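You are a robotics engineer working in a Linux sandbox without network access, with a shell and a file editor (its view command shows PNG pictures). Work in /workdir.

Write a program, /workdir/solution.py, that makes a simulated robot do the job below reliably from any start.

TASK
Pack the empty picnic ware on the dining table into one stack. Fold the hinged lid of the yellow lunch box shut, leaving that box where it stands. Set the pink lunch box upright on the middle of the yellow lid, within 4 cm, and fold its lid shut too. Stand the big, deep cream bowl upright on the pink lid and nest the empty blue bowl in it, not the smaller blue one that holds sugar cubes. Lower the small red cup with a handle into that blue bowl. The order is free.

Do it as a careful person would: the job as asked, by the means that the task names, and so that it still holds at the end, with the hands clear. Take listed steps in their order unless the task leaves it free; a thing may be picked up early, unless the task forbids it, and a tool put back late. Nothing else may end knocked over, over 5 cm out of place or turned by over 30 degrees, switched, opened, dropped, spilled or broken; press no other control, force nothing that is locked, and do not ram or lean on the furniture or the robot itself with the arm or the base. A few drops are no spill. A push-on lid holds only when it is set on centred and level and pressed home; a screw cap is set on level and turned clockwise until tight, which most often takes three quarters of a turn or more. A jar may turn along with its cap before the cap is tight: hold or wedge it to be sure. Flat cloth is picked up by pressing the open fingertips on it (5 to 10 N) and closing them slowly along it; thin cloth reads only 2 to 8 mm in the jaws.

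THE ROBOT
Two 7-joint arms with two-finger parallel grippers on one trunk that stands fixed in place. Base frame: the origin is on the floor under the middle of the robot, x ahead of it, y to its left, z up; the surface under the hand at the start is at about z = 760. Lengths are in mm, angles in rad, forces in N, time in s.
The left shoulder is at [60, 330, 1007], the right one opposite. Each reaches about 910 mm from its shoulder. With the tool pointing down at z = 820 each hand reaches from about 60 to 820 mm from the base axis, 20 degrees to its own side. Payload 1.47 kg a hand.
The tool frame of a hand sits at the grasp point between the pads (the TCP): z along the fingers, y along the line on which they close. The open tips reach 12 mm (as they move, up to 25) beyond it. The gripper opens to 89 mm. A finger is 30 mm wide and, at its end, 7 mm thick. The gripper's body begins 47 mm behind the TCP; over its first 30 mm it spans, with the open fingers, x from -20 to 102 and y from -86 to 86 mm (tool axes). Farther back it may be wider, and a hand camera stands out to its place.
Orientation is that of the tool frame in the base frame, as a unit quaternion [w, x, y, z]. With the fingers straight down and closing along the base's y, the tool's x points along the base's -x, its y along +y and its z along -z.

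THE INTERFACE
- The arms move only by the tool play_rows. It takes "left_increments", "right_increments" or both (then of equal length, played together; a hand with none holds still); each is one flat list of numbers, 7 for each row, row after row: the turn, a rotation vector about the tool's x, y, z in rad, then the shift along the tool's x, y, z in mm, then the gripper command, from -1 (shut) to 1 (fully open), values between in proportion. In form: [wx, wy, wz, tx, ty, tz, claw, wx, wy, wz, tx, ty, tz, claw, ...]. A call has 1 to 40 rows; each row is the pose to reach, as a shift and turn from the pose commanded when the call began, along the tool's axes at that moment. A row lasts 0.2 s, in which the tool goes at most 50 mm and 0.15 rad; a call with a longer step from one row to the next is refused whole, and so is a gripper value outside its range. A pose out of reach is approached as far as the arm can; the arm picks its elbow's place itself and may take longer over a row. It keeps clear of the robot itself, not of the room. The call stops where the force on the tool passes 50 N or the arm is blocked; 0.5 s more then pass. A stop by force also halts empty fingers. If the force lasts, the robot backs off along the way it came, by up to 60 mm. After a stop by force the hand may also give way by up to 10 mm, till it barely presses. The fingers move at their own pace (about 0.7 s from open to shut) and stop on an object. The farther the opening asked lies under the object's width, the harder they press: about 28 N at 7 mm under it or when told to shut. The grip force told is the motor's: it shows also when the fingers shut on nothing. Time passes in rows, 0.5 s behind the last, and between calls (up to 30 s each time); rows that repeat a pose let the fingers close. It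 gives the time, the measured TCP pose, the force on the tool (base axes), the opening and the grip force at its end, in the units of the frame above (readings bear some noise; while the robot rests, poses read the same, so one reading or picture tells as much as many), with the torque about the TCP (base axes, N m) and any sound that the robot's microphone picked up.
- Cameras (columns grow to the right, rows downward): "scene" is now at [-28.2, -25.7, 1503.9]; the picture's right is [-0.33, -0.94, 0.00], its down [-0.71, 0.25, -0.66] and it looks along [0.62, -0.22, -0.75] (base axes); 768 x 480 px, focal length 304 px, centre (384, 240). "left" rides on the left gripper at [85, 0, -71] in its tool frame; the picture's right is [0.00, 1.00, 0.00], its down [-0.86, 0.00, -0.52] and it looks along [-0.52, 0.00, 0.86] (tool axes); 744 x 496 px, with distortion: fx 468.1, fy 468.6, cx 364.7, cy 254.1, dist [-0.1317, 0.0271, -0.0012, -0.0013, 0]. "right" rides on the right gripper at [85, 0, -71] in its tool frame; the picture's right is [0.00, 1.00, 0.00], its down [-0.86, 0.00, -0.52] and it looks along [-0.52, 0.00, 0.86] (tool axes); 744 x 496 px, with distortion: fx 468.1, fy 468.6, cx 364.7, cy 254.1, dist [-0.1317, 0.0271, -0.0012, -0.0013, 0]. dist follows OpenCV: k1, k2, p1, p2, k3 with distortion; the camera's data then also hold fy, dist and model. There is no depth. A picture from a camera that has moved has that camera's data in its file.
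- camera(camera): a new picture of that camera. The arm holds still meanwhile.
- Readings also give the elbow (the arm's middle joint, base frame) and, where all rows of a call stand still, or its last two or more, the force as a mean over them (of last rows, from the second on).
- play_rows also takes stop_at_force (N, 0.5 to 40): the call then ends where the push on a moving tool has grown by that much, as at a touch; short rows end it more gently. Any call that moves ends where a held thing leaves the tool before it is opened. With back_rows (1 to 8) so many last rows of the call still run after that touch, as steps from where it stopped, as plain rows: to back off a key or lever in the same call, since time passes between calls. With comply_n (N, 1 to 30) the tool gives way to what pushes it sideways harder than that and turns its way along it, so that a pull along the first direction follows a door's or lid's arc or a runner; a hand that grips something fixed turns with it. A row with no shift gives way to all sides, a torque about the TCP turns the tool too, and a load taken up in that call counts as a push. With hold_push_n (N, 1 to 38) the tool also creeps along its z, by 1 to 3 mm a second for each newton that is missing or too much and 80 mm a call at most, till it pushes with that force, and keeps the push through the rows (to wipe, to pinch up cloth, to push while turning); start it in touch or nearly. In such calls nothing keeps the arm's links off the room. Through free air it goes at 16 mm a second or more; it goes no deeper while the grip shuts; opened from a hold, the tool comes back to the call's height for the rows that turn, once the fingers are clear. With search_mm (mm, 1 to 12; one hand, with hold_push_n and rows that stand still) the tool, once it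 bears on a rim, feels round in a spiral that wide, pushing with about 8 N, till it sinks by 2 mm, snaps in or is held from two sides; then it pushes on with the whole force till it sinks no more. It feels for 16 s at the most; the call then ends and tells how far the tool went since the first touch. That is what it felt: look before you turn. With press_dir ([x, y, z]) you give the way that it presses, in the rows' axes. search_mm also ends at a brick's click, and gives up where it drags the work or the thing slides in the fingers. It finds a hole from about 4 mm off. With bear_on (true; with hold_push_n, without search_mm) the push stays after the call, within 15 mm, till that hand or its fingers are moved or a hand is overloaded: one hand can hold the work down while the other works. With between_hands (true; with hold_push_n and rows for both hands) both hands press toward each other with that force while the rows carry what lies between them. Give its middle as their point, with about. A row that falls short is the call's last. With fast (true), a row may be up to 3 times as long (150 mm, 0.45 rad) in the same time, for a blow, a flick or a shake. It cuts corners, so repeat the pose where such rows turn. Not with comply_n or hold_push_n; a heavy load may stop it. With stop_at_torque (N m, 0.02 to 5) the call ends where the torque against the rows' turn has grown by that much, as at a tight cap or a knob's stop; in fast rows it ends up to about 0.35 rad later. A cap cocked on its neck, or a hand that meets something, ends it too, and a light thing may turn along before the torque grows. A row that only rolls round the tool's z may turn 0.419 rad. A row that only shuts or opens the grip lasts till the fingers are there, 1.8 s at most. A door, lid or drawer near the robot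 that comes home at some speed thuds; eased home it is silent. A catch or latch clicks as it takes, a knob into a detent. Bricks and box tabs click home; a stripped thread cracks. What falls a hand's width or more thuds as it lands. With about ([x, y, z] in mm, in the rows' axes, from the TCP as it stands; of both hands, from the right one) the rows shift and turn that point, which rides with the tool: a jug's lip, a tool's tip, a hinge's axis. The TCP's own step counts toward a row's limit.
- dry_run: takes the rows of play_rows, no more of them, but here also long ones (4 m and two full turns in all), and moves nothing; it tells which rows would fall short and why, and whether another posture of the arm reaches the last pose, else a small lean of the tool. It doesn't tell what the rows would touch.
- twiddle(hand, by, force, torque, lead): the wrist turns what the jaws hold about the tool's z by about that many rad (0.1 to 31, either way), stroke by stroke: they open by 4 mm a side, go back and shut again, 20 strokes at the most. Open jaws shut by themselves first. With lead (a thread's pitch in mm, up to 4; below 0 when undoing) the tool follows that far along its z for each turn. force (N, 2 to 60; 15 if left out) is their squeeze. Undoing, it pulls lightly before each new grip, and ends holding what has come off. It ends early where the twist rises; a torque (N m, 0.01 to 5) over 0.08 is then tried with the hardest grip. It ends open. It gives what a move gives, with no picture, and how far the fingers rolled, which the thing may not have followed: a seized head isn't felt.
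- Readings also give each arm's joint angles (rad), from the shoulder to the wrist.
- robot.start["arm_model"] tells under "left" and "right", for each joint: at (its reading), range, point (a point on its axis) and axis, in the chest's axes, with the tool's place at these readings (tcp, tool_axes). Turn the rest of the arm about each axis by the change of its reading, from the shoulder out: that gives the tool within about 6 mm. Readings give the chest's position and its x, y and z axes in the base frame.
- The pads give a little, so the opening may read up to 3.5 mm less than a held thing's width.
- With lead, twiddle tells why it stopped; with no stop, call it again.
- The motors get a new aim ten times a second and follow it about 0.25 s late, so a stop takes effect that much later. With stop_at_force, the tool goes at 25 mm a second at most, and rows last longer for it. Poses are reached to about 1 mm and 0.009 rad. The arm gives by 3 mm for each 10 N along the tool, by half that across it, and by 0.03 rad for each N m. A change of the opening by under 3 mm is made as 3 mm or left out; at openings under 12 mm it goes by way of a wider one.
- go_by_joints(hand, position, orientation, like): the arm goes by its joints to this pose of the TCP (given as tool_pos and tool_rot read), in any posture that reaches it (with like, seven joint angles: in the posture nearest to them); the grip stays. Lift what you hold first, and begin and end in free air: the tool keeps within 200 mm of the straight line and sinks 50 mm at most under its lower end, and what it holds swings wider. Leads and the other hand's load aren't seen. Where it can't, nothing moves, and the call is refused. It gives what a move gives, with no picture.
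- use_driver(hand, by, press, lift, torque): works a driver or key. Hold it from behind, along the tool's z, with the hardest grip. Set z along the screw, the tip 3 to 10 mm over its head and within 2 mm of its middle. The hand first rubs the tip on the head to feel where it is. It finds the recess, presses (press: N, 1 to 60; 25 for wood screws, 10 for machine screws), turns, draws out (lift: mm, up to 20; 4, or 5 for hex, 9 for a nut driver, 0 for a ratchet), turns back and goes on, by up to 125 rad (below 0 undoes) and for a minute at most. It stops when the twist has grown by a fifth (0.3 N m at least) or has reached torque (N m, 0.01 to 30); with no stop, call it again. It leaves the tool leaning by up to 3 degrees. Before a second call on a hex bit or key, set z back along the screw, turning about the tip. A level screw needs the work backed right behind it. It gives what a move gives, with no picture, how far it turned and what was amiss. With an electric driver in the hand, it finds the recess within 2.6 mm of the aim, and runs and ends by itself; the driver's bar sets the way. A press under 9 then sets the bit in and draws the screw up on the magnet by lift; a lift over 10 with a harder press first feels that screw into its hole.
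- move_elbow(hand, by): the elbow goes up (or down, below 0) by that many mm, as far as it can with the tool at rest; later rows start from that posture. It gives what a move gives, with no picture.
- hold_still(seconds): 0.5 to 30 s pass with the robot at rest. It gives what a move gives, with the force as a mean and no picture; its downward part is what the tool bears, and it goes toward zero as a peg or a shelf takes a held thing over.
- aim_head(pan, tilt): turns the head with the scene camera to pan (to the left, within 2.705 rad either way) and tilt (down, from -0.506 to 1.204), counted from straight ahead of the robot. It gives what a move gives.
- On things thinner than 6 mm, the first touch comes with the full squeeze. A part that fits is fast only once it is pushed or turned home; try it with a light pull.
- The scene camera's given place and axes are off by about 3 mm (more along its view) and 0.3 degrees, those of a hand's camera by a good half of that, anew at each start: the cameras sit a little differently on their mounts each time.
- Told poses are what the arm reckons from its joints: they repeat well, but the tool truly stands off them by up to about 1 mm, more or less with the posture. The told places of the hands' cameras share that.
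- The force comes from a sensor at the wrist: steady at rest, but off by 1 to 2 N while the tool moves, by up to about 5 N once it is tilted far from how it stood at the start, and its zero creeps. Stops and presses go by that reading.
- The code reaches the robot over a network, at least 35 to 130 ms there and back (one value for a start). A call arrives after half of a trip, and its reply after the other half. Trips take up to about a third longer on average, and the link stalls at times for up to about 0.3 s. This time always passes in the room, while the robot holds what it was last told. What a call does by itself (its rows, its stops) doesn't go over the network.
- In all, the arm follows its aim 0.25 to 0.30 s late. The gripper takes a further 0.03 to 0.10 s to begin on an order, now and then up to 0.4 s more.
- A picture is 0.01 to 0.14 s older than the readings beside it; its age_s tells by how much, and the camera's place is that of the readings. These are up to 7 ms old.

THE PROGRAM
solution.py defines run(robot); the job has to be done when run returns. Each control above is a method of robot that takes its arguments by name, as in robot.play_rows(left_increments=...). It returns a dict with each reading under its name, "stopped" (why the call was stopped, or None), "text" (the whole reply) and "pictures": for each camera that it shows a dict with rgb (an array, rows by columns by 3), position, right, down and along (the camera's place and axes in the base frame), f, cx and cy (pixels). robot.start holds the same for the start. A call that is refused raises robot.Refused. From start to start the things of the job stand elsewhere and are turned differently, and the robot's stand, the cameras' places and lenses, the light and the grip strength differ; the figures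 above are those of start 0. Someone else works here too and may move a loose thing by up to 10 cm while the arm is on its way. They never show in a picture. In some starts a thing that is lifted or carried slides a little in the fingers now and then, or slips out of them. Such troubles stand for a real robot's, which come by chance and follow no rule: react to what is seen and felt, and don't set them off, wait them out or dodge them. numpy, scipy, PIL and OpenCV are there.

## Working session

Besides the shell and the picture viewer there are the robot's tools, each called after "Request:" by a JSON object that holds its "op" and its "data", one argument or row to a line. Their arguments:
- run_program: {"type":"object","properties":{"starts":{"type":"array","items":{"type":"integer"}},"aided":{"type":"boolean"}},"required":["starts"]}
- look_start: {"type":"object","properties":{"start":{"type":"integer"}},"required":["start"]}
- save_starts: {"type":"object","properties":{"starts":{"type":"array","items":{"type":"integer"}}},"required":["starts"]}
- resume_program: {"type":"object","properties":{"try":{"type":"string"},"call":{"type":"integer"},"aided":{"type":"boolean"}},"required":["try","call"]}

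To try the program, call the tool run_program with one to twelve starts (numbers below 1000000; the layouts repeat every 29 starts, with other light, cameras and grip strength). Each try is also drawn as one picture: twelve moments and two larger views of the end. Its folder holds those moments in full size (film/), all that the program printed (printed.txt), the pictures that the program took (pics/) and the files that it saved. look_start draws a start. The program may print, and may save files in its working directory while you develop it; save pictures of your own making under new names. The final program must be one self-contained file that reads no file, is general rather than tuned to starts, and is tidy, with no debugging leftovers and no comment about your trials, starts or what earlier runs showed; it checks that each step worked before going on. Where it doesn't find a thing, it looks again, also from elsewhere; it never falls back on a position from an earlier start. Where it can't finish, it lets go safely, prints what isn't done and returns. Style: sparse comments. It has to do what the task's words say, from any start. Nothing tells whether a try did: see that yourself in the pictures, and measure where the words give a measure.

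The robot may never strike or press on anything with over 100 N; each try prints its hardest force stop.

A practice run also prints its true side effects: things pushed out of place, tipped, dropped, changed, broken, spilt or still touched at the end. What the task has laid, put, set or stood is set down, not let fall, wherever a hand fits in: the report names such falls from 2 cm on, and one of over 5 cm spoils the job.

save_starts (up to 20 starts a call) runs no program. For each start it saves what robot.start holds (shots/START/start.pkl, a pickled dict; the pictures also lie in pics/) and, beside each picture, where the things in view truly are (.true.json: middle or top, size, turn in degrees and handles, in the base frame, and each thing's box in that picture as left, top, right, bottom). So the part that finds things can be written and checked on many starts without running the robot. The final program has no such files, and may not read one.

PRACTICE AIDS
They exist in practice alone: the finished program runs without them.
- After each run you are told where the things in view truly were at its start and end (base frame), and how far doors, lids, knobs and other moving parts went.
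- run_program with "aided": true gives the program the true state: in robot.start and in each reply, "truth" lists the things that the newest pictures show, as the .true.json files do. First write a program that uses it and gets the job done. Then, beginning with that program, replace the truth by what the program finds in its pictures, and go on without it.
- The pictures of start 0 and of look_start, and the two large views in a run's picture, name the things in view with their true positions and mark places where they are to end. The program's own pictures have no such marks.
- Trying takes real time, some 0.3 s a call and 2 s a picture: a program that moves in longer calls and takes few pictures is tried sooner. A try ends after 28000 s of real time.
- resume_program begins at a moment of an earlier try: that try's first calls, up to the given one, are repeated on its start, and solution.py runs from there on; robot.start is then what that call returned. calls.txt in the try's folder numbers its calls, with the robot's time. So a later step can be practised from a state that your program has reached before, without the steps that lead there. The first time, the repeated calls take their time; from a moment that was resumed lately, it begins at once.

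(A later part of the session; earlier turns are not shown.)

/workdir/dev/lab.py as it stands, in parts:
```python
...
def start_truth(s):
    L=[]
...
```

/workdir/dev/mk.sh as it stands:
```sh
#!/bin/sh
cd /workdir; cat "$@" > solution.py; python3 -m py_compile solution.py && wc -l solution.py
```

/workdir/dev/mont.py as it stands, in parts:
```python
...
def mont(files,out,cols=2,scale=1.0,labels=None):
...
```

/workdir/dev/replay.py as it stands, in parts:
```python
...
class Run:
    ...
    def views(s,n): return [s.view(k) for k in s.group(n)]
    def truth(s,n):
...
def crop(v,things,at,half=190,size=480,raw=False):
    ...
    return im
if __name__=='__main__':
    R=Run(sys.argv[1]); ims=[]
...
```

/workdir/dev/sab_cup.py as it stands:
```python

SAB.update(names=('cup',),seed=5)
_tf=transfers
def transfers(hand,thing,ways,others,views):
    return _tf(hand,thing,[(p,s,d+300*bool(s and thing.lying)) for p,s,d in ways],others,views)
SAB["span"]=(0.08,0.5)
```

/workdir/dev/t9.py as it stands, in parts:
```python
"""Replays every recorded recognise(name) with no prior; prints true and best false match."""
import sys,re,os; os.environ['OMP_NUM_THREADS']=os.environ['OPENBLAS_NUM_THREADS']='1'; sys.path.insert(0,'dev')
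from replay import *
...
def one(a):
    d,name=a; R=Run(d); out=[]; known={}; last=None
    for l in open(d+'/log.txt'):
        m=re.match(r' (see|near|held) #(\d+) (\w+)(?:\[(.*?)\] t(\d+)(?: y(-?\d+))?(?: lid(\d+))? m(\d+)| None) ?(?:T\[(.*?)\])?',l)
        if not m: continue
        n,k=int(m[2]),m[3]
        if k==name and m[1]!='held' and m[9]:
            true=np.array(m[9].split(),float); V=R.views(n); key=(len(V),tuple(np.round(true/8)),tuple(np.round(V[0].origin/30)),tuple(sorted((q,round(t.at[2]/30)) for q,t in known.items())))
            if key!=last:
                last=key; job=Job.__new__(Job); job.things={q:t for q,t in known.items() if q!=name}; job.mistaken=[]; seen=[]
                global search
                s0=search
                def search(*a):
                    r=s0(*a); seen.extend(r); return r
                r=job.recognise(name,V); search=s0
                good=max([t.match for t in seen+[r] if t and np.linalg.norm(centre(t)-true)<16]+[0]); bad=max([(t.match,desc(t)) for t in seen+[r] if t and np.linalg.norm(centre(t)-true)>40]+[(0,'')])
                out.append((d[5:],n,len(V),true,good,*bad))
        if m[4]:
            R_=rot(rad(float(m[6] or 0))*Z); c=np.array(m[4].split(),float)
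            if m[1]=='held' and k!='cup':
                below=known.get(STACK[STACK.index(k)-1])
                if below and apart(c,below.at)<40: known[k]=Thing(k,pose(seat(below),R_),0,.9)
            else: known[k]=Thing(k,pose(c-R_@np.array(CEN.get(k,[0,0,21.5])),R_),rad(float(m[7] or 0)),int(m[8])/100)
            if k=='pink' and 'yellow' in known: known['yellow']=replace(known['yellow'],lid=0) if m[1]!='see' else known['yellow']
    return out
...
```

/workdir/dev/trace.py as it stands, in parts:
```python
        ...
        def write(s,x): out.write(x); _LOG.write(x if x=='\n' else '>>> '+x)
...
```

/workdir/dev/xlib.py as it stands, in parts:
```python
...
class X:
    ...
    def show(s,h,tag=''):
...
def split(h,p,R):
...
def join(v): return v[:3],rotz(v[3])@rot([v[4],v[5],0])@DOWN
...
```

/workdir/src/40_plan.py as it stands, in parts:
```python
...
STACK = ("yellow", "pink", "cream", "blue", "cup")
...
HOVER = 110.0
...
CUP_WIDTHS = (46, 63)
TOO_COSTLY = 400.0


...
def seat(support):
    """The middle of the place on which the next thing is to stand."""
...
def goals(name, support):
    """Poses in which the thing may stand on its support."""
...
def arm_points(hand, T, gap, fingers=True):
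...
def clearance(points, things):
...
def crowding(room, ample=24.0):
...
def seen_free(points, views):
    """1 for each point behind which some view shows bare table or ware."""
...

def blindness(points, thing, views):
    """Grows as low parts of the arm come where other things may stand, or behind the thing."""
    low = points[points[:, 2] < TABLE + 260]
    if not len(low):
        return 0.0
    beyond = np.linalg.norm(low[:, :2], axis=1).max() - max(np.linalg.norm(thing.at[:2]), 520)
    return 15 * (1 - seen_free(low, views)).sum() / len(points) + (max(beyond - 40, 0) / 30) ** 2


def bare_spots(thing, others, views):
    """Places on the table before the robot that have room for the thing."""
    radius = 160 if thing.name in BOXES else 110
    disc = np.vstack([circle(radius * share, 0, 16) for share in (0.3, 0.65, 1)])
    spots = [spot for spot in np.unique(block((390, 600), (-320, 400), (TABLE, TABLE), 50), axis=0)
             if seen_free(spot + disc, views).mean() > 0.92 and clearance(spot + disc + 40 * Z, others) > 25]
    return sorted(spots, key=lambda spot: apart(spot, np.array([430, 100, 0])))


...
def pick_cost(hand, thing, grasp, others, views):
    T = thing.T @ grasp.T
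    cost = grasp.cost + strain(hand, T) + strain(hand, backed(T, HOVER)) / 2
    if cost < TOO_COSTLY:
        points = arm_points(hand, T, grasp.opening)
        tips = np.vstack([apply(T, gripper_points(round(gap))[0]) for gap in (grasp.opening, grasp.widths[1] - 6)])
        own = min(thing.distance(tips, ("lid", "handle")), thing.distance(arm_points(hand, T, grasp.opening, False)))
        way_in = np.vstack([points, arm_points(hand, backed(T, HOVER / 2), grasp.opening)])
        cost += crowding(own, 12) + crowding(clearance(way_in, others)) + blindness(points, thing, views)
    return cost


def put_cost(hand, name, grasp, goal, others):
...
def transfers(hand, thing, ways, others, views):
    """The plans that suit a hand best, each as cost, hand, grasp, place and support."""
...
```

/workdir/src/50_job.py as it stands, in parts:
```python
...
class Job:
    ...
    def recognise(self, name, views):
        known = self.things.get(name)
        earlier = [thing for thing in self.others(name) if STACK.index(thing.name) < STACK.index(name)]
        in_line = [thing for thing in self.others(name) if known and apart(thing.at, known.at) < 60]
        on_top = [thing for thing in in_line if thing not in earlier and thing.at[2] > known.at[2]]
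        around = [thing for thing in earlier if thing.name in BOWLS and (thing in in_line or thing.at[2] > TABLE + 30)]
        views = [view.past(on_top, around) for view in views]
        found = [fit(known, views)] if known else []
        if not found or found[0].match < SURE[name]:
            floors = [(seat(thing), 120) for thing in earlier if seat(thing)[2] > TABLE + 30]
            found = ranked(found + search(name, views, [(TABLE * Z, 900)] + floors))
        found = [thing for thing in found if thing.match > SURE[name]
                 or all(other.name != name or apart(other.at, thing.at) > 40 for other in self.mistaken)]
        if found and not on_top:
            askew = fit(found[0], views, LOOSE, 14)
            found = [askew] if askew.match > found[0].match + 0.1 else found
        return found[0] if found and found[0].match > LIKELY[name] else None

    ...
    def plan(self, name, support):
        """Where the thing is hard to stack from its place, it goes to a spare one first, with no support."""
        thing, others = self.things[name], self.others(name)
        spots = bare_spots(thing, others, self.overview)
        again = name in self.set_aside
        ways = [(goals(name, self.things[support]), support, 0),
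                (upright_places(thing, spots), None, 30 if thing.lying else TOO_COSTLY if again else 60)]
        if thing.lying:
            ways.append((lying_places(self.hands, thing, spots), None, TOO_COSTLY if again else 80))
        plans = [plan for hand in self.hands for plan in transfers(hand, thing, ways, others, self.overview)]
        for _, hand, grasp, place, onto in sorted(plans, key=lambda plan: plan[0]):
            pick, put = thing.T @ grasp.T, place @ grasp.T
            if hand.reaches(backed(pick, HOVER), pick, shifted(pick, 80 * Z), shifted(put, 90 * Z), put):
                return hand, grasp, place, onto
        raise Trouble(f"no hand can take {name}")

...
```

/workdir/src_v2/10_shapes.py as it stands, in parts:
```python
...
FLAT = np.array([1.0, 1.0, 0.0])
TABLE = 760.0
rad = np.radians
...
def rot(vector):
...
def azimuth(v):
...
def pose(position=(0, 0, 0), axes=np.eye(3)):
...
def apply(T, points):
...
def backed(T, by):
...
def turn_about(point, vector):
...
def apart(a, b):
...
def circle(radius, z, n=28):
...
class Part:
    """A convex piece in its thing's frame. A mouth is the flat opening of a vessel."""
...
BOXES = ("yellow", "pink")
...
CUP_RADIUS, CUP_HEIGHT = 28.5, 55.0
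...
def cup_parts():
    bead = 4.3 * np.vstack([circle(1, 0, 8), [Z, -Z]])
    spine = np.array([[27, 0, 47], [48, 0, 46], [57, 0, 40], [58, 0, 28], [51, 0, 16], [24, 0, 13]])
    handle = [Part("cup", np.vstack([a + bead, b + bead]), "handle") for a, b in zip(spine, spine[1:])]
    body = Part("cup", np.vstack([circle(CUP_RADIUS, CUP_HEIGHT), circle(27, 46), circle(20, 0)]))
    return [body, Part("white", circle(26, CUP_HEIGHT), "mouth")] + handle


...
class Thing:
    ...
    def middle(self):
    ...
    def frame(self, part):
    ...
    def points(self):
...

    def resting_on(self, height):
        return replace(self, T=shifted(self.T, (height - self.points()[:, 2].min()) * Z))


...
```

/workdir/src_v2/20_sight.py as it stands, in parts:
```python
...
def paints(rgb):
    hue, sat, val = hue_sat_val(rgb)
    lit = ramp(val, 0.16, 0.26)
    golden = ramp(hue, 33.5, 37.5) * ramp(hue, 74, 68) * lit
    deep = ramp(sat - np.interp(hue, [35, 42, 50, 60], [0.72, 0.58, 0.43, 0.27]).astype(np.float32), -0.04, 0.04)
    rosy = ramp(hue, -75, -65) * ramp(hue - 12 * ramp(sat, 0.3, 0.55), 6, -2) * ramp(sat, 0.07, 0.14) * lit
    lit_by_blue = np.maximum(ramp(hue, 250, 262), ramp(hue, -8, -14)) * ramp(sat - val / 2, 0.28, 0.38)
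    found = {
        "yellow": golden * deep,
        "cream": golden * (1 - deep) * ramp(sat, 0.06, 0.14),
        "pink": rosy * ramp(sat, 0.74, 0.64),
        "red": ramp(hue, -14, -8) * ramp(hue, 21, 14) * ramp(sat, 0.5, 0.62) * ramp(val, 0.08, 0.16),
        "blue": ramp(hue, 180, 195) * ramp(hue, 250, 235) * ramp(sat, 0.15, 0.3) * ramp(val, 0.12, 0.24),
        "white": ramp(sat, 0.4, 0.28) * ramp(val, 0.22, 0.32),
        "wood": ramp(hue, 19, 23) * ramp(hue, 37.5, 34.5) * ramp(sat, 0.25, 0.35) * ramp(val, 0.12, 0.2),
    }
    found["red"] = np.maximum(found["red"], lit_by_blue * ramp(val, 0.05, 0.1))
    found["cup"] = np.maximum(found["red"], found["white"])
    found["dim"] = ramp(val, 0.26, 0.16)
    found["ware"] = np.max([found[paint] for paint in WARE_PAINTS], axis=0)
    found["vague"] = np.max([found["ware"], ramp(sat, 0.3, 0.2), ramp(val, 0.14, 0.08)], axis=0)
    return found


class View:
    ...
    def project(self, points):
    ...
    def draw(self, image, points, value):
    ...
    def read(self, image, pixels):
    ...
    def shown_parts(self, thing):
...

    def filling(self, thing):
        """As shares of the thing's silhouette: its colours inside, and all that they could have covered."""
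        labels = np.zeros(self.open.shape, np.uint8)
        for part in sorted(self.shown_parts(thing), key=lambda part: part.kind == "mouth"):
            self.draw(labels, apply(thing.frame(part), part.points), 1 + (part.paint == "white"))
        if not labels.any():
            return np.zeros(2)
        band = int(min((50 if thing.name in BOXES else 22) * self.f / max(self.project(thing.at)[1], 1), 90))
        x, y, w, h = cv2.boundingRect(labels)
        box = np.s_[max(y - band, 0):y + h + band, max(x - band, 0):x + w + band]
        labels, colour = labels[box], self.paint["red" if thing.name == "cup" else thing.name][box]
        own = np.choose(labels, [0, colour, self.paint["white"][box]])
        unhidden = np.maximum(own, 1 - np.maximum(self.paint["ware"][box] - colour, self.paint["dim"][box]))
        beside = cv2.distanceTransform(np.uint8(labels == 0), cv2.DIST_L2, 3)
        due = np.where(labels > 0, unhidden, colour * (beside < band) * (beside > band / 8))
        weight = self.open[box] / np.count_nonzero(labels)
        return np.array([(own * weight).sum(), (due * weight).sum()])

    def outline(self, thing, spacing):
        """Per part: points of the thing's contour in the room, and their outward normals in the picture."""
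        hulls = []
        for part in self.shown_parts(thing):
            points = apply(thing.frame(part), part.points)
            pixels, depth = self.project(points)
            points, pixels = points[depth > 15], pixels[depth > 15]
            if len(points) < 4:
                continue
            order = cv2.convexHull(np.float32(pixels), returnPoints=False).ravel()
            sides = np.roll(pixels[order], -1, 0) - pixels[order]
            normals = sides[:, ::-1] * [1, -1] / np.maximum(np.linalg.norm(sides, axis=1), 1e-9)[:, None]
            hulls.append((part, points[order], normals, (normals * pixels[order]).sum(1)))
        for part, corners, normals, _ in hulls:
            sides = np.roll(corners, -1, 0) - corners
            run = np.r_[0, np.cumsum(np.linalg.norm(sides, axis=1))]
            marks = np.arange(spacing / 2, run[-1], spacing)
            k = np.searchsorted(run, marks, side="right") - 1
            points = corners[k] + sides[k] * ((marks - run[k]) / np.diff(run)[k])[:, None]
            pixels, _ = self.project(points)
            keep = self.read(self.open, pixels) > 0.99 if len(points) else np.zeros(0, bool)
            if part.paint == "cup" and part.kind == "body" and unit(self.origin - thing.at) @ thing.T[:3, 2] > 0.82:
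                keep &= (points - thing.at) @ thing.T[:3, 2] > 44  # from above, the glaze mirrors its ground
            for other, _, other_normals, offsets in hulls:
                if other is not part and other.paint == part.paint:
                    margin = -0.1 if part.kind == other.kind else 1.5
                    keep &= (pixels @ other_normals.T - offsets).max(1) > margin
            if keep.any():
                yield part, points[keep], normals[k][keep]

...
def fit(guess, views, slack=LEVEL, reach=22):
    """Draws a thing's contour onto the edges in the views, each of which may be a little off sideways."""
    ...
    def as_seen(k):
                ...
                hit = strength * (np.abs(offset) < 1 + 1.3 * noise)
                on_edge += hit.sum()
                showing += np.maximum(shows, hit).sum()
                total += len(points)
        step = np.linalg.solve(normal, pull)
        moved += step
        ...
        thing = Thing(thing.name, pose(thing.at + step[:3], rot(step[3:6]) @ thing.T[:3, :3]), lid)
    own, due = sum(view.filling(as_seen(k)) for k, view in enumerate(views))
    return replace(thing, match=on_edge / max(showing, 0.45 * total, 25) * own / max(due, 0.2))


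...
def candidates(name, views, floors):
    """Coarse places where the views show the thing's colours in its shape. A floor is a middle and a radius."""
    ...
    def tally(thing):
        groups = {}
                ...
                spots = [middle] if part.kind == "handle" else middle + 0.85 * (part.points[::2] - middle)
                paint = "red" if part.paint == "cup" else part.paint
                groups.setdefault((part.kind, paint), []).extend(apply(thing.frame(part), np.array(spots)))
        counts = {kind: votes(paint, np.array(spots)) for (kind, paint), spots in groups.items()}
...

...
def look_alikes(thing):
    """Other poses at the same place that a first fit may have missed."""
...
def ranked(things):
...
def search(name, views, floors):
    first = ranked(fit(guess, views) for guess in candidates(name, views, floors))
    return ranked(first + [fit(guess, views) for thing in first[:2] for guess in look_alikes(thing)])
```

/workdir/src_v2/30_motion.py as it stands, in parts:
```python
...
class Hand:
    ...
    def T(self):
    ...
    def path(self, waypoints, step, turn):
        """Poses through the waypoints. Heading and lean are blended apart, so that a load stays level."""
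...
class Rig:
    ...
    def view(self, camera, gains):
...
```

```bash
cd /workdir && cat > dev/t8.py <<'E'
import sys; sys.path.insert(0,'dev')
from replay import *
ims=[]
for run,n,at in (('018_start25',129,(411,348)),('018_start27',131,(539,287)),('018_start28',129,(735,311)),('018_start26',155,(396,79))):
    R=Run(run); V=R.views(n); P=np.array([*at,780.])
    print(run,[(int(c.middle[0]),int(c.middle[1]),int(np.degrees(c.tilt))) for c in candidates('cup',V,[(TABLE*Z,900)])])
    for v in V[:2]:
        a=crop(v,[],P,90,260); ims.append(a); w=copy(v); w.rgb=255*np.dstack([v.paint['red'],v.paint['white'],v.paint['vague']*.5]); ims.append(crop(w,[],P,90,260))
mont(ims,'view/a.png',4,1)
E
rm view/a.png; python3 dev/t8.py
```

```text
018_start25 [(420, -192, 0), (396, -132, 0), (444, -144, 0), (422, 351, 81), (417, 344, 81), (412, 352, 81), (423, 356, 81), (419, 354, 81), (415, 361, 81)]
018_start27 [(510, -192, 0), (525, 290, 81), (525, 285, 81), (617, -432, 81), (524, 285, 81), (519, 290, 81), (535, 289, 81)]
018_start28 [(426, -192, 0), (744, 311, 81), (722, 320, 81), (747, 309, 81), (753, 320, 81), (748, 313, 81), (751, 319, 81)]
018_start26 [(379, 76, 81), (375, 81, 81), (376, 82, 81), (375, 81, 81), (385, 82, 81), (609, -488, 81)]
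```

View /workdir/view/a.png

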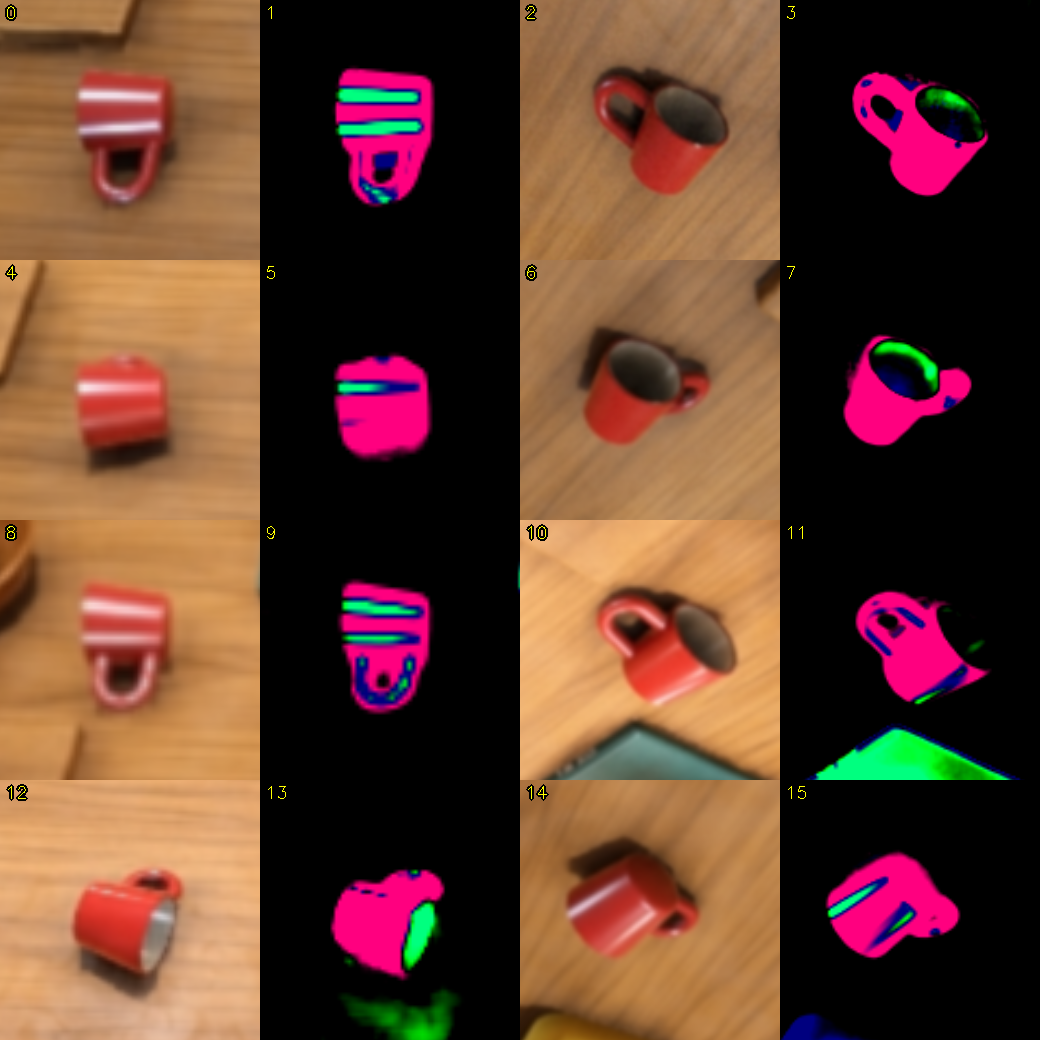

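```bash
cd /workdir && python3 - <<'E'
p='src/10_shapes.py'; s=open(p).read()
s=s.replace('Part("white", circle(26, CUP_HEIGHT), "mouth")','Part("lining", circle(26, CUP_HEIGHT), "mouth")')
open(p,'w').write(s)
p='src/20_sight.py'; s=open(p).read()
s=s.replace('''    found["cup"] = np.maximum(found["red"], found["white"])
''','''    found["cup"] = np.maximum(found["red"], found["white"])
    found["lining"] = np.maximum(found["white"], 0.65 * (1 - found["red"]))  # it takes on the colour around it
''')
a=s.index('    def filling'); b=s.index('    def outline')
s=s[:a]+'''    def filling(self, thing):
        """As shares of the thing's silhouette: all that suits it, its main colour, and all that could show."""
        labels = np.zeros(self.open.shape, np.uint8)
        for part in sorted(self.shown_parts(thing), key=lambda part: part.kind == "mouth"):
            self.draw(labels, apply(thing.frame(part), part.points), 1 + (part.paint == "lining"))
        if not labels.any():
            return np.zeros(3)
        band = int(min((50 if thing.name in BOXES else 22) * self.f / max(self.project(thing.at)[1], 1), 90))
        x, y, w, h = cv2.boundingRect(labels)
        box = np.s_[max(y - band, 0):y + h + band, max(x - band, 0):x + w + band]
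        labels, colour = labels[box], self.paint["red" if thing.name == "cup" else thing.name][box]
        own = np.choose(labels, [0, self.paint[thing.name][box], np.sqrt(self.paint["lining"][box])])
        unhidden = np.maximum(own, 1 - np.maximum(self.paint["ware"][box] - colour, self.paint["dim"][box]))
        beside = cv2.distanceTransform(np.uint8(labels == 0), cv2.DIST_L2, 3)
        due = np.where(labels > 0, unhidden, colour * (beside < band) * (beside > band / 8))
        weight = self.open[box] / np.count_nonzero(labels)
        return np.array([(share * weight).sum() for share in (own, colour * (labels > 0), due)])

'''+s[b:]
s=s.replace('''    own, due = sum(view.filling(as_seen(k)) for k, view in enumerate(views))
    return replace(thing, match=on_edge / max(showing, 0.45 * total, 25) * own / max(due, 0.2))''','''    own, coloured, due = sum(view.filling(as_seen(k)) for k, view in enumerate(views))
    return replace(thing, match=on_edge / max(showing, 0.45 * total, 25) * min(own, 7 * coloured) / max(due, 0.2))''')
s=s.replace('''                paint = "red" if part.paint == "cup" else part.paint
''','''                paint = {"cup": "red", "lining": "white"}.get(part.paint, part.paint)
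''')
s=s.replace('''    if thing.lying:
        return [replace(thing, T=thing.T @ pose(axes=rot(-np.sign(thing.T[2, 1]) * rad(140) * Z)))]
    turned = [replace(thing, T=thing.T @ pose(axes=rot(turn * Z))) for turn in np.arange(8) * np.pi / 4]
''','''    turns = np.arange(8) * np.pi / 4
    if thing.lying:
        rolled = thing.T @ pose(axes=rot(-np.sign(thing.T[2, 1]) * rad(140) * Z))
        return [replace(thing, T=turn_about(thing.middle, turn * Z) @ T) for T in (thing.T, rolled) for turn in turns]
    turned = [replace(thing, T=thing.T @ pose(axes=rot(turn * Z))) for turn in turns]
''')
s=s.replace('''    return ranked(first + [fit(guess, views) for thing in first[:2] for guess in look_alikes(thing)])''','''    distinct = [thing for k, thing in enumerate(first)
                if all(other.lying != thing.lying or apart(other.middle, thing.middle) > 30 for other in first[:k])]
    return ranked(first + [fit(guess, views) for thing in distinct[:2] for guess in look_alikes(thing)])''')
open(p,'w').write(s)
p='src/50_job.py'; s=open(p).read()
s=s.replace('''            floors = [(seat(thing), 120) for thing in earlier if seat(thing)[2] > TABLE + 30]
''','''            uncovered = [thing for thing in earlier if not any(other.stands_over(thing) for other in earlier)]
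            floors = [(seat(thing), 120 if thing.name in BOXES else 50) for thing in uncovered
                      if seat(thing)[2] > TABLE + 30]
''')
s=s.replace('''        on_top = [thing for thing in in_line if thing not in earlier and thing.at[2] > known.at[2]]
''','''        on_top = [thing for thing in in_line if thing not in earlier and thing.stands_over(known)]
''')
open(p,'w').write(s)
p='src/10_shapes.py'; s=open(p).read()
s=s.replace('''    def resting_on(self''','''    def stands_over(self, other):
        return apart(self.at, other.at) < 60 and self.at[2] > other.at[2]

    def resting_on(self''')
open(p,'w').write(s)
s=open('dev/t9.py').read()
s=s.replace("if key!=last:\n                last=key;","if key not in done:\n                done.add(key);").replace("last=None","done=set()").replace("np.round(true/8)","np.round(true/15)").replace("np.round(V[0].origin/30)","np.round(V[0].origin/60)")
open('dev/t9.py','w').write(s)
E
time python3 dev/t9.py cup 013 014 018 > view/t9.txt 2>&1; cut -c1-150 view/t9.txt | head -60
```

```text
192 true pct [0.   0.   0.74 0.83 0.87] false pct [0.   0.   0.   0.47]
013_start10 19 3 [797. 410. 788.] true 0.00 false 0.00 
013_start10 108 1 [797. 410. 788.] true 0.00 false 0.00 
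013_start10 110 1 [797. 410. 788.] true 0.00 false 0.00 
014_start17 194 1 [731. 219. 786.] true 0.00 false 0.00 
014_start20 20 3 [710. 242. 788.] true 0.00 false 0.00 
018_start23 157 2 [397. 127. 779.] true 0.00 false 0.46 cup [920 -176 780] t81 y167 lid0 m46
018_start23 160 2 [397. 127. 779.] true 0.00 false 0.47 cup [920 -176 780] t81 y166 lid0 m47
018_start23 160 2 [397. 127. 779.] true 0.00 false 0.47 cup [920 -176 780] t81 y166 lid0 m47
018_start24 111 1 [772. 353. 788.] true 0.00 false 0.00 
018_start26 113 1 [698. 183. 788.] true 0.00 false 0.00 
018_start26 172 2 [396.  79. 779.] true 0.00 false 0.00 
018_start28 129 3 [735. 311. 779.] true 0.61 false 0.00 
018_start28 136 3 [735. 311. 779.] true 0.62 false 0.00 
018_start28 164 3 [735. 311. 779.] true 0.60 false 0.00 
real	4m9.666s
user	7m57.406s
sys	0m1.063s
```

```bash
cd /workdir && cat > dev/t4.py <<'E'
import sys,os; os.environ['OMP_NUM_THREADS']=os.environ['OPENBLAS_NUM_THREADS']='1'; sys.path.insert(0,'dev')
from replay import *
from multiprocessing import Pool
cv2.setNumThreads(1)
def one(d):
    R=Run(d); s=int(d.split('start')[1]); th=start_truth(s%29)
    n=[k for k in range(3,len(R.rec)) if all(R.rec[j-1][1]=='camera' for j in (k-2,k-1,k))][1]
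    V=R.views(n); r=R.rig
    W={n:Thing(n,pose(t['p']*[1,1,0]+TABLE*Z,rot(t['yaw']*Z)),t.get('lid',0)) for n,t in th.items()}
    if 'yellow' not in W: W['yellow']=R.truth(n)['yellow']
    W['yellow']=Thing('yellow',pose(W['yellow'].at*FLAT+TABLE*Z,W['yellow'].T[:3,:3])); line=f'{s:2d}'
    for n in STACK[1:]:
        O=[t for t in W.values() if t.name!=n]; G=goals(n,W[STACK[STACK.index(n)-1]])
        if n not in W: line+=' unseen'; continue
        P=sorted([p for h in r.hands for p in transfers(h,W[n],[(G,1,0)],O,V)],key=lambda p:p[0])
        if not P: line+=f' | {n} NOPLAN'; pl=G[0]
        else:
            _,h,g,pl,_=P[0]; T=W[n].T@g.T
            line+=f' | {n[:2]} {h.name[0]} {pick_cost(h,W[n],g,O,V):2.0f}+{put_cost(h,n,g,pl,O):2.0f} l{np.degrees(np.arccos(-T[2,2])):2.0f}@{np.degrees(azimuth(T[:3,2])):4.0f} c{np.degrees(azimuth(T[:3,0])):4.0f}'
        W[n]=replace(W[n],T=pl,lid=0)
    return line
if __name__=='__main__':
    ds={}
    for d in sorted(glob.glob('runs/01[0348]_*')): ds[int(d.split('start')[1])]=d
    with Pool(2) as P: print('\n'.join(P.map(one,[ds[k] for k in sorted(ds)])))
E
python3 dev/t4.py > view/t4_old.txt 2>&1
python3 - <<'E'
p='/workdir/src/40_plan.py'; s=open(p).read()
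a=s.index('def blindness'); b=s.index('def bare_spots')
s=s[:a]+'''def blindness(points, thing, views):
    """Grows as low parts of the arm come where other things may stand, most so off the lane from robot to thing."""
    low = points[points[:, 2] < TABLE + 280]
    doubt = 1 - seen_free(low, views)
    lane = np.linspace(0.4, 1, 12)[:, None] * thing.middle[:2]
    astray = np.linalg.norm(low[:, None, :2] - lane, axis=2).min(1) - LANE[thing.name]
    return 15 * doubt.sum() / len(points) + ((doubt * np.maximum(astray, 0)).max() / 12) ** 2


'''+s[b:]
s=s.replace('''TOO_COSTLY = 400.0
''','''LANE = {"pink": 190.0, "cream": 150.0, "blue": 140.0, "cup": 90.0}
TOO_COSTLY = 400.0
''')
s=s.replace('''        way_in = np.vstack([points, arm_points(hand, backed(T, HOVER / 2), grasp.opening)])
        cost += crowding(own, 12) + crowding(clearance(way_in, others)) + blindness(points, thing, views)
''','''        way_in = np.vstack([arm_points(hand, backed(T, back), grasp.opening) for back in (0, HOVER / 2, HOVER)])
        cost += crowding(own, 12) + crowding(clearance(way_in, others)) + blindness(way_in, thing, views)
''')
s=s.replace('''        points = arm_points(hand, T, grasp.opening)
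        tips =''','''        tips =''')
open(p,'w').write(s)
E
python3 dev/t4.py > view/t4_new.txt 2>&1; paste -d'\n' view/t4_old.txt view/t4_new.txt | cut -c1-130
```

```text
 4 | pi r 10+ 1 l 7@ -63 c  27 | cr r  2+ 1 l16@ -45 c  45 | bl r  2+ 5 l20@  15 c 105 | cu l  7+ 8 l30@ -58 c -58
 4 | pi r 10+ 1 l 7@ -63 c  27 | cr r  2+ 1 l16@  45 c -45 | bl r  2+ 5 l20@  15 c 105 | cu l 13+ 9 l15@ -43 c -43
 5 | pi l  9+ 1 l 7@ 139 c-131 | cr l  2+ 1 l16@ -60 c  30 | bl l  1+ 6 l20@ -15 c  75 | cu l 11+ 3 l15@ -83 c -83
 5 | pi l  9+ 1 l 7@ 139 c-131 | cr r  2+ 1 l16@  75 c -15 | bl l  1+ 6 l20@ -15 c-105 | cu l  9+ 3 l15@ -83 c -83
 6 | pi l 11+ 1 l 7@-151 c -61 | cr r  1+ 1 l16@  30 c -60 | bl l  1+ 6 l20@ -30 c  60 | cu l  3+ 3 l15@ -43 c -43
 6 | pi l  9+ 1 l 7@-151 c -61 | cr r  1+ 1 l16@  30 c -60 | bl l  1+ 6 l20@ -30 c-120 | cu l  2+ 3 l15@ -43 c -43
 7 | pi l 14+ 2 l 7@ 161 c-109 | cr r  1+ 1 l16@  15 c -75 | bl l  2+ 6 l20@ -30 c-120 | cu l  2+ 5 l30@   6 c   6
 7 | pi l  9+ 2 l 7@ 161 c-109 | cr r  1+ 1 l16@  15 c -75 | bl l  2+ 6 l20@ -30 c-120 | cu l  4+ 4 l15@   6 c   6
 8 | pi l 14+ 2 l 7@  97 c-173 | cr r  2+ 1 l16@  45 c -45 | bl r  2+ 5 l20@  15 c 105 | cu l  3+ 4 l30@ -42 c -42
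 8 | pi l 14+ 2 l 7@  97 c-173 | cr r  1+ 1 l16@  45 c -45 | bl r  2+ 5 l20@  15 c 105 | cu l  4+ 5 l15@ -57 c -57
 9 | pi r  9+ 1 l 7@   4 c  94 | cr r  3+ 1 l16@  45 c -45 | bl r  2+ 5 l20@  -0 c  90 | cu l  6+ 6 l15@  16 c  16
 9 | pi r  9+ 1 l 7@   4 c  94 | cr r  1+ 1 l16@  45 c -45 | bl r  2+ 5 l20@  -0 c  90 | cu l  3+ 6 l15@  16 c  16
10 | pi r  9+ 1 l 7@  79 c -11 | cr r  1+ 1 l16@  30 c -60 | bl l  2+ 6 l20@  -0 c  90 | cu l  4+ 4 l30@ -18 c -18
10 | pi l  8+ 2 l 7@-101 c -11 | cr r  1+ 1 l16@  30 c -60 | bl l  2+ 6 l20@  -0 c  90 | cu l  3+ 6 l30@  -3 c  -3
11 | pi r 22+ 2 l21@-175 c  26 | cr r  1+ 1 l16@  15 c -75 | bl l  1+ 6 l20@ -15 c  75 | cu l  4+ 4 l15@ -55 c -55
11 | pi r 22+ 2 l21@-175 c  26 | cr r  1+ 1 l16@  15 c -75 | bl l  1+ 6 l20@ -15 c-105 | cu l  2+ 4 l15@ -55 c -55
12 | pi r 10+ 1 l 7@ 154 c  64 | cr r  2+ 1 l16@ -60 c  30 | bl r  2+ 5 l20@  -0 c  90 | cu l  5+ 5 l15@ -60 c -60
12 | pi r 10+ 1 l 7@ 154 c  64 | cr r  1+ 1 l16@  60 c -30 | bl r  2+ 5 l20@  -0 c  90 | cu l  4+ 6 l15@ -45 c -45
13 | pi r 10+ 2 l 7@  72 c 162 | cr r  2+ 1 l16@ -60 c  30 | bl r  2+ 5 l20@  15 c 105 | cu l  2+ 5 l15@ -27 c -27
13 | pi r 10+ 2 l 7@  72 c 162 | cr r  2+ 1 l16@  60 c -30 | bl r  2+ 5 l20@  15 c -75 | cu l  2+ 5 l15@ -27 c -27
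14 | pi r 11+ 2 l 7@  26 c 116 | cr r  5+ 1 l16@  60 c -30 | bl r  2+ 5 l20@ -15 c  75 | cu l  4+ 5 l30@ -13 c -13
14 | pi r 11+ 2 l 7@  26 c 116 | cr r  2+ 1 l16@  60 c -30 | bl r  2+ 5 l20@ -15 c  75 | cu l  3+ 5 l30@ -13 c -13
15 | pi l 11+ 1 l 7@ 121 c-149 | cr r  1+ 1 l16@  30 c -60 | bl r  2+ 5 l20@ -15 c  75 | cu l  2+ 4 l30@  44 c  44
15 | pi l 11+ 1 l 7@ 121 c-149 | cr r  1+ 1 l16@  30 c -60 | bl r  2+ 5 l20@ -15 c  75 | cu l  2+ 3 l15@  44 c  44
16 | pi r  9+ 1 l 7@  20 c 110 | cr r  1+ 1 l16@  30 c -60 | bl l  1+ 6 l20@ -30 c  60 | cu l  2+ 4 l30@  28 c  28
16 | pi r  9+ 1 l 7@  20 c 110 | cr r  2+ 1 l16@  60 c -30 | bl l  1+ 6 l20@ -30 c-120 | cu l  3+ 3 l15@  28 c  28
17 | pi r  9+ 2 l 7@  27 c 117 | cr r  1+ 1 l16@  15 c -75 | bl r  2+ 5 l20@ -15 c  75 | cu l  3+ 5 l30@  51 c  51
17 | pi r  9+ 2 l 7@  27 c 117 | cr r  1+ 1 l16@  15 c -75 | bl r  2+ 5 l20@ -15 c  75 | cu l  3+ 6 l15@  36 c  36
18 | pi l 15+ 2 l 7@ 162 c-108 | cr r  1+ 1 l16@  30 c -60 | bl r  2+ 5 l20@ -15 c  75 | cu l  4+ 5 l15@  67 c  67
18 | pi l  9+ 2 l 7@ 162 c-108 | cr r  1+ 1 l16@  30 c -60 | bl r  2+ 5 l20@ -15 c  75 | cu l  3+ 5 l15@  67 c  67
19 | pi r 11+ 1 l 7@ 122 c  32 | cr r  1+ 1 l16@  30 c -60 | bl r  3+ 5 l20@  -0 c  90 | cu l  4+ 4 l30@  -7 c  -7
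19 | pi r 11+ 1 l 7@ 122 c  32 | cr r  1+ 1 l16@  30 c -60 | bl r  3+ 5 l20@  -0 c  90 | cu l  4+ 4 l15@  -7 c  -7
20 | pi r 10+ 2 l 7@  16 c 106 | cr r  2+ 1 l16@  30 c -60 | bl r  3+ 5 l20@  -0 c  90 | cu l  4+ 8 l15@ -16 c -16
20 | pi r 10+ 2 l 7@  16 c 106 | cr r  2+ 1 l16@  45 c -45 | bl r  3+ 5 l20@  -0 c  90 | cu l  2+ 8 l15@ -16 c -16
21 | pi r 10+ 1 l 7@  89 c  -1 | cr r  1+ 1 l16@  15 c -75 | bl l  1+ 6 l20@ -15 c  75 | cu l  2+ 3 l15@  53 c-127
21 | pi r 10+ 1 l 7@  89 c  -1 | cr r  1+ 1 l16@  15 c -75 | bl l  1+ 6 l20@ -15 c-105 | cu l  1+ 3 l15@  53 c  53
22 | pi r 12+ 1 l 7@ 107 c  17 | cr r  2+ 1 l16@  45 c -45 | bl r  3+ 5 l20@  -0 c  90 | cu l  4+ 5 l15@ -32 c -32
22 | pi r 12+ 1 l 7@ 107 c  17 | cr r  1+ 1 l16@  45 c -45 | bl r  3+ 5 l20@  -0 c  90 | cu l  3+ 5 l15@ -32 c -32
23 | pi r 13+ 1 l 7@ -92 c  -2 | cr r  2+ 1 l16@  45 c -45 | bl l  1+ 6 l20@ -30 c  60 | cu l  6+ 5 l15@  14 c  14
23 | pi r 13+ 1 l 7@ -92 c  -2 | cr r  1+ 1 l16@  45 c -45 | bl l  1+ 6 l20@ -30 c-120 | cu l  4+ 5 l15@  14 c  14
24 | pi r  8+ 1 l 7@  77 c -13 | cr r  1+ 1 l16@  30 c -60 | bl r  2+ 5 l20@  15 c 105 | cu l  6+ 5 l15@   7 c   7
24 | pi r  8+ 1 l 7@  77 c -13 | cr r  1+ 1 l16@  30 c -60 | bl r  2+ 5 l20@  15 c 105 | cu l  4+ 5 l15@   7 c   7
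25 | pi r  9+ 1 l 7@  73 c -17 | cr r  1+ 1 l16@  30 c -60 | bl l  1+ 6 l20@ -30 c  60 | cu l  2+ 3 l15@ -10 c -10
25 | pi r  9+ 1 l 7@  73 c -17 | cr r  1+ 1 l16@  30 c -60 | bl l  1+ 6 l20@ -15 c-105 | cu l  1+ 3 l15@ -10 c -10
26 | pi r  9+ 1 l 7@  85 c  -5 | cr r  2+ 1 l16@ -60 c  30 | bl r  2+ 5 l20@  15 c 105 | cu l  5+ 6 l15@  40 c  40
26 | pi r  9+ 1 l 7@  85 c  -5 | cr r  2+ 1 l16@  45 c -45 | bl r  2+ 5 l20@  15 c 105 | cu l  3+ 6 l15@  40 c  40
27 | pi r  9+ 2 l 7@  40 c 130 | cr r  2+ 1 l16@ -60 c  30 | bl r  2+ 5 l20@  -0 c  90 | cu l  4+ 5 l15@  25 c  25
27 | pi r  9+ 2 l 7@  40 c 130 | cr r  2+ 1 l16@  60 c -30 | bl r  2+ 5 l20@  -0 c  90 | cu l  1+ 5 l15@  25 c  25
28 | pi l 14+ 2 l 7@ 167 c-103 | cr r  1+ 1 l16@  30 c -60 | bl r  2+ 5 l20@  -0 c  90 | cu l  9+ 6 l30@  -1 c  -1
28 | pi l  9+ 2 l 7@ 167 c-103 | cr r  1+ 1 l16@  30 c -60 | bl r  2+ 5 l20@  -0 c  90 | cu l 11+ 6 l30@  -1 c  -1
```

```bash
cd /workdir && dev/mk.sh src/*.py dev/trace.py dev/sab.py dev/sab_cup.py
```

```text
1383 solution.py
```

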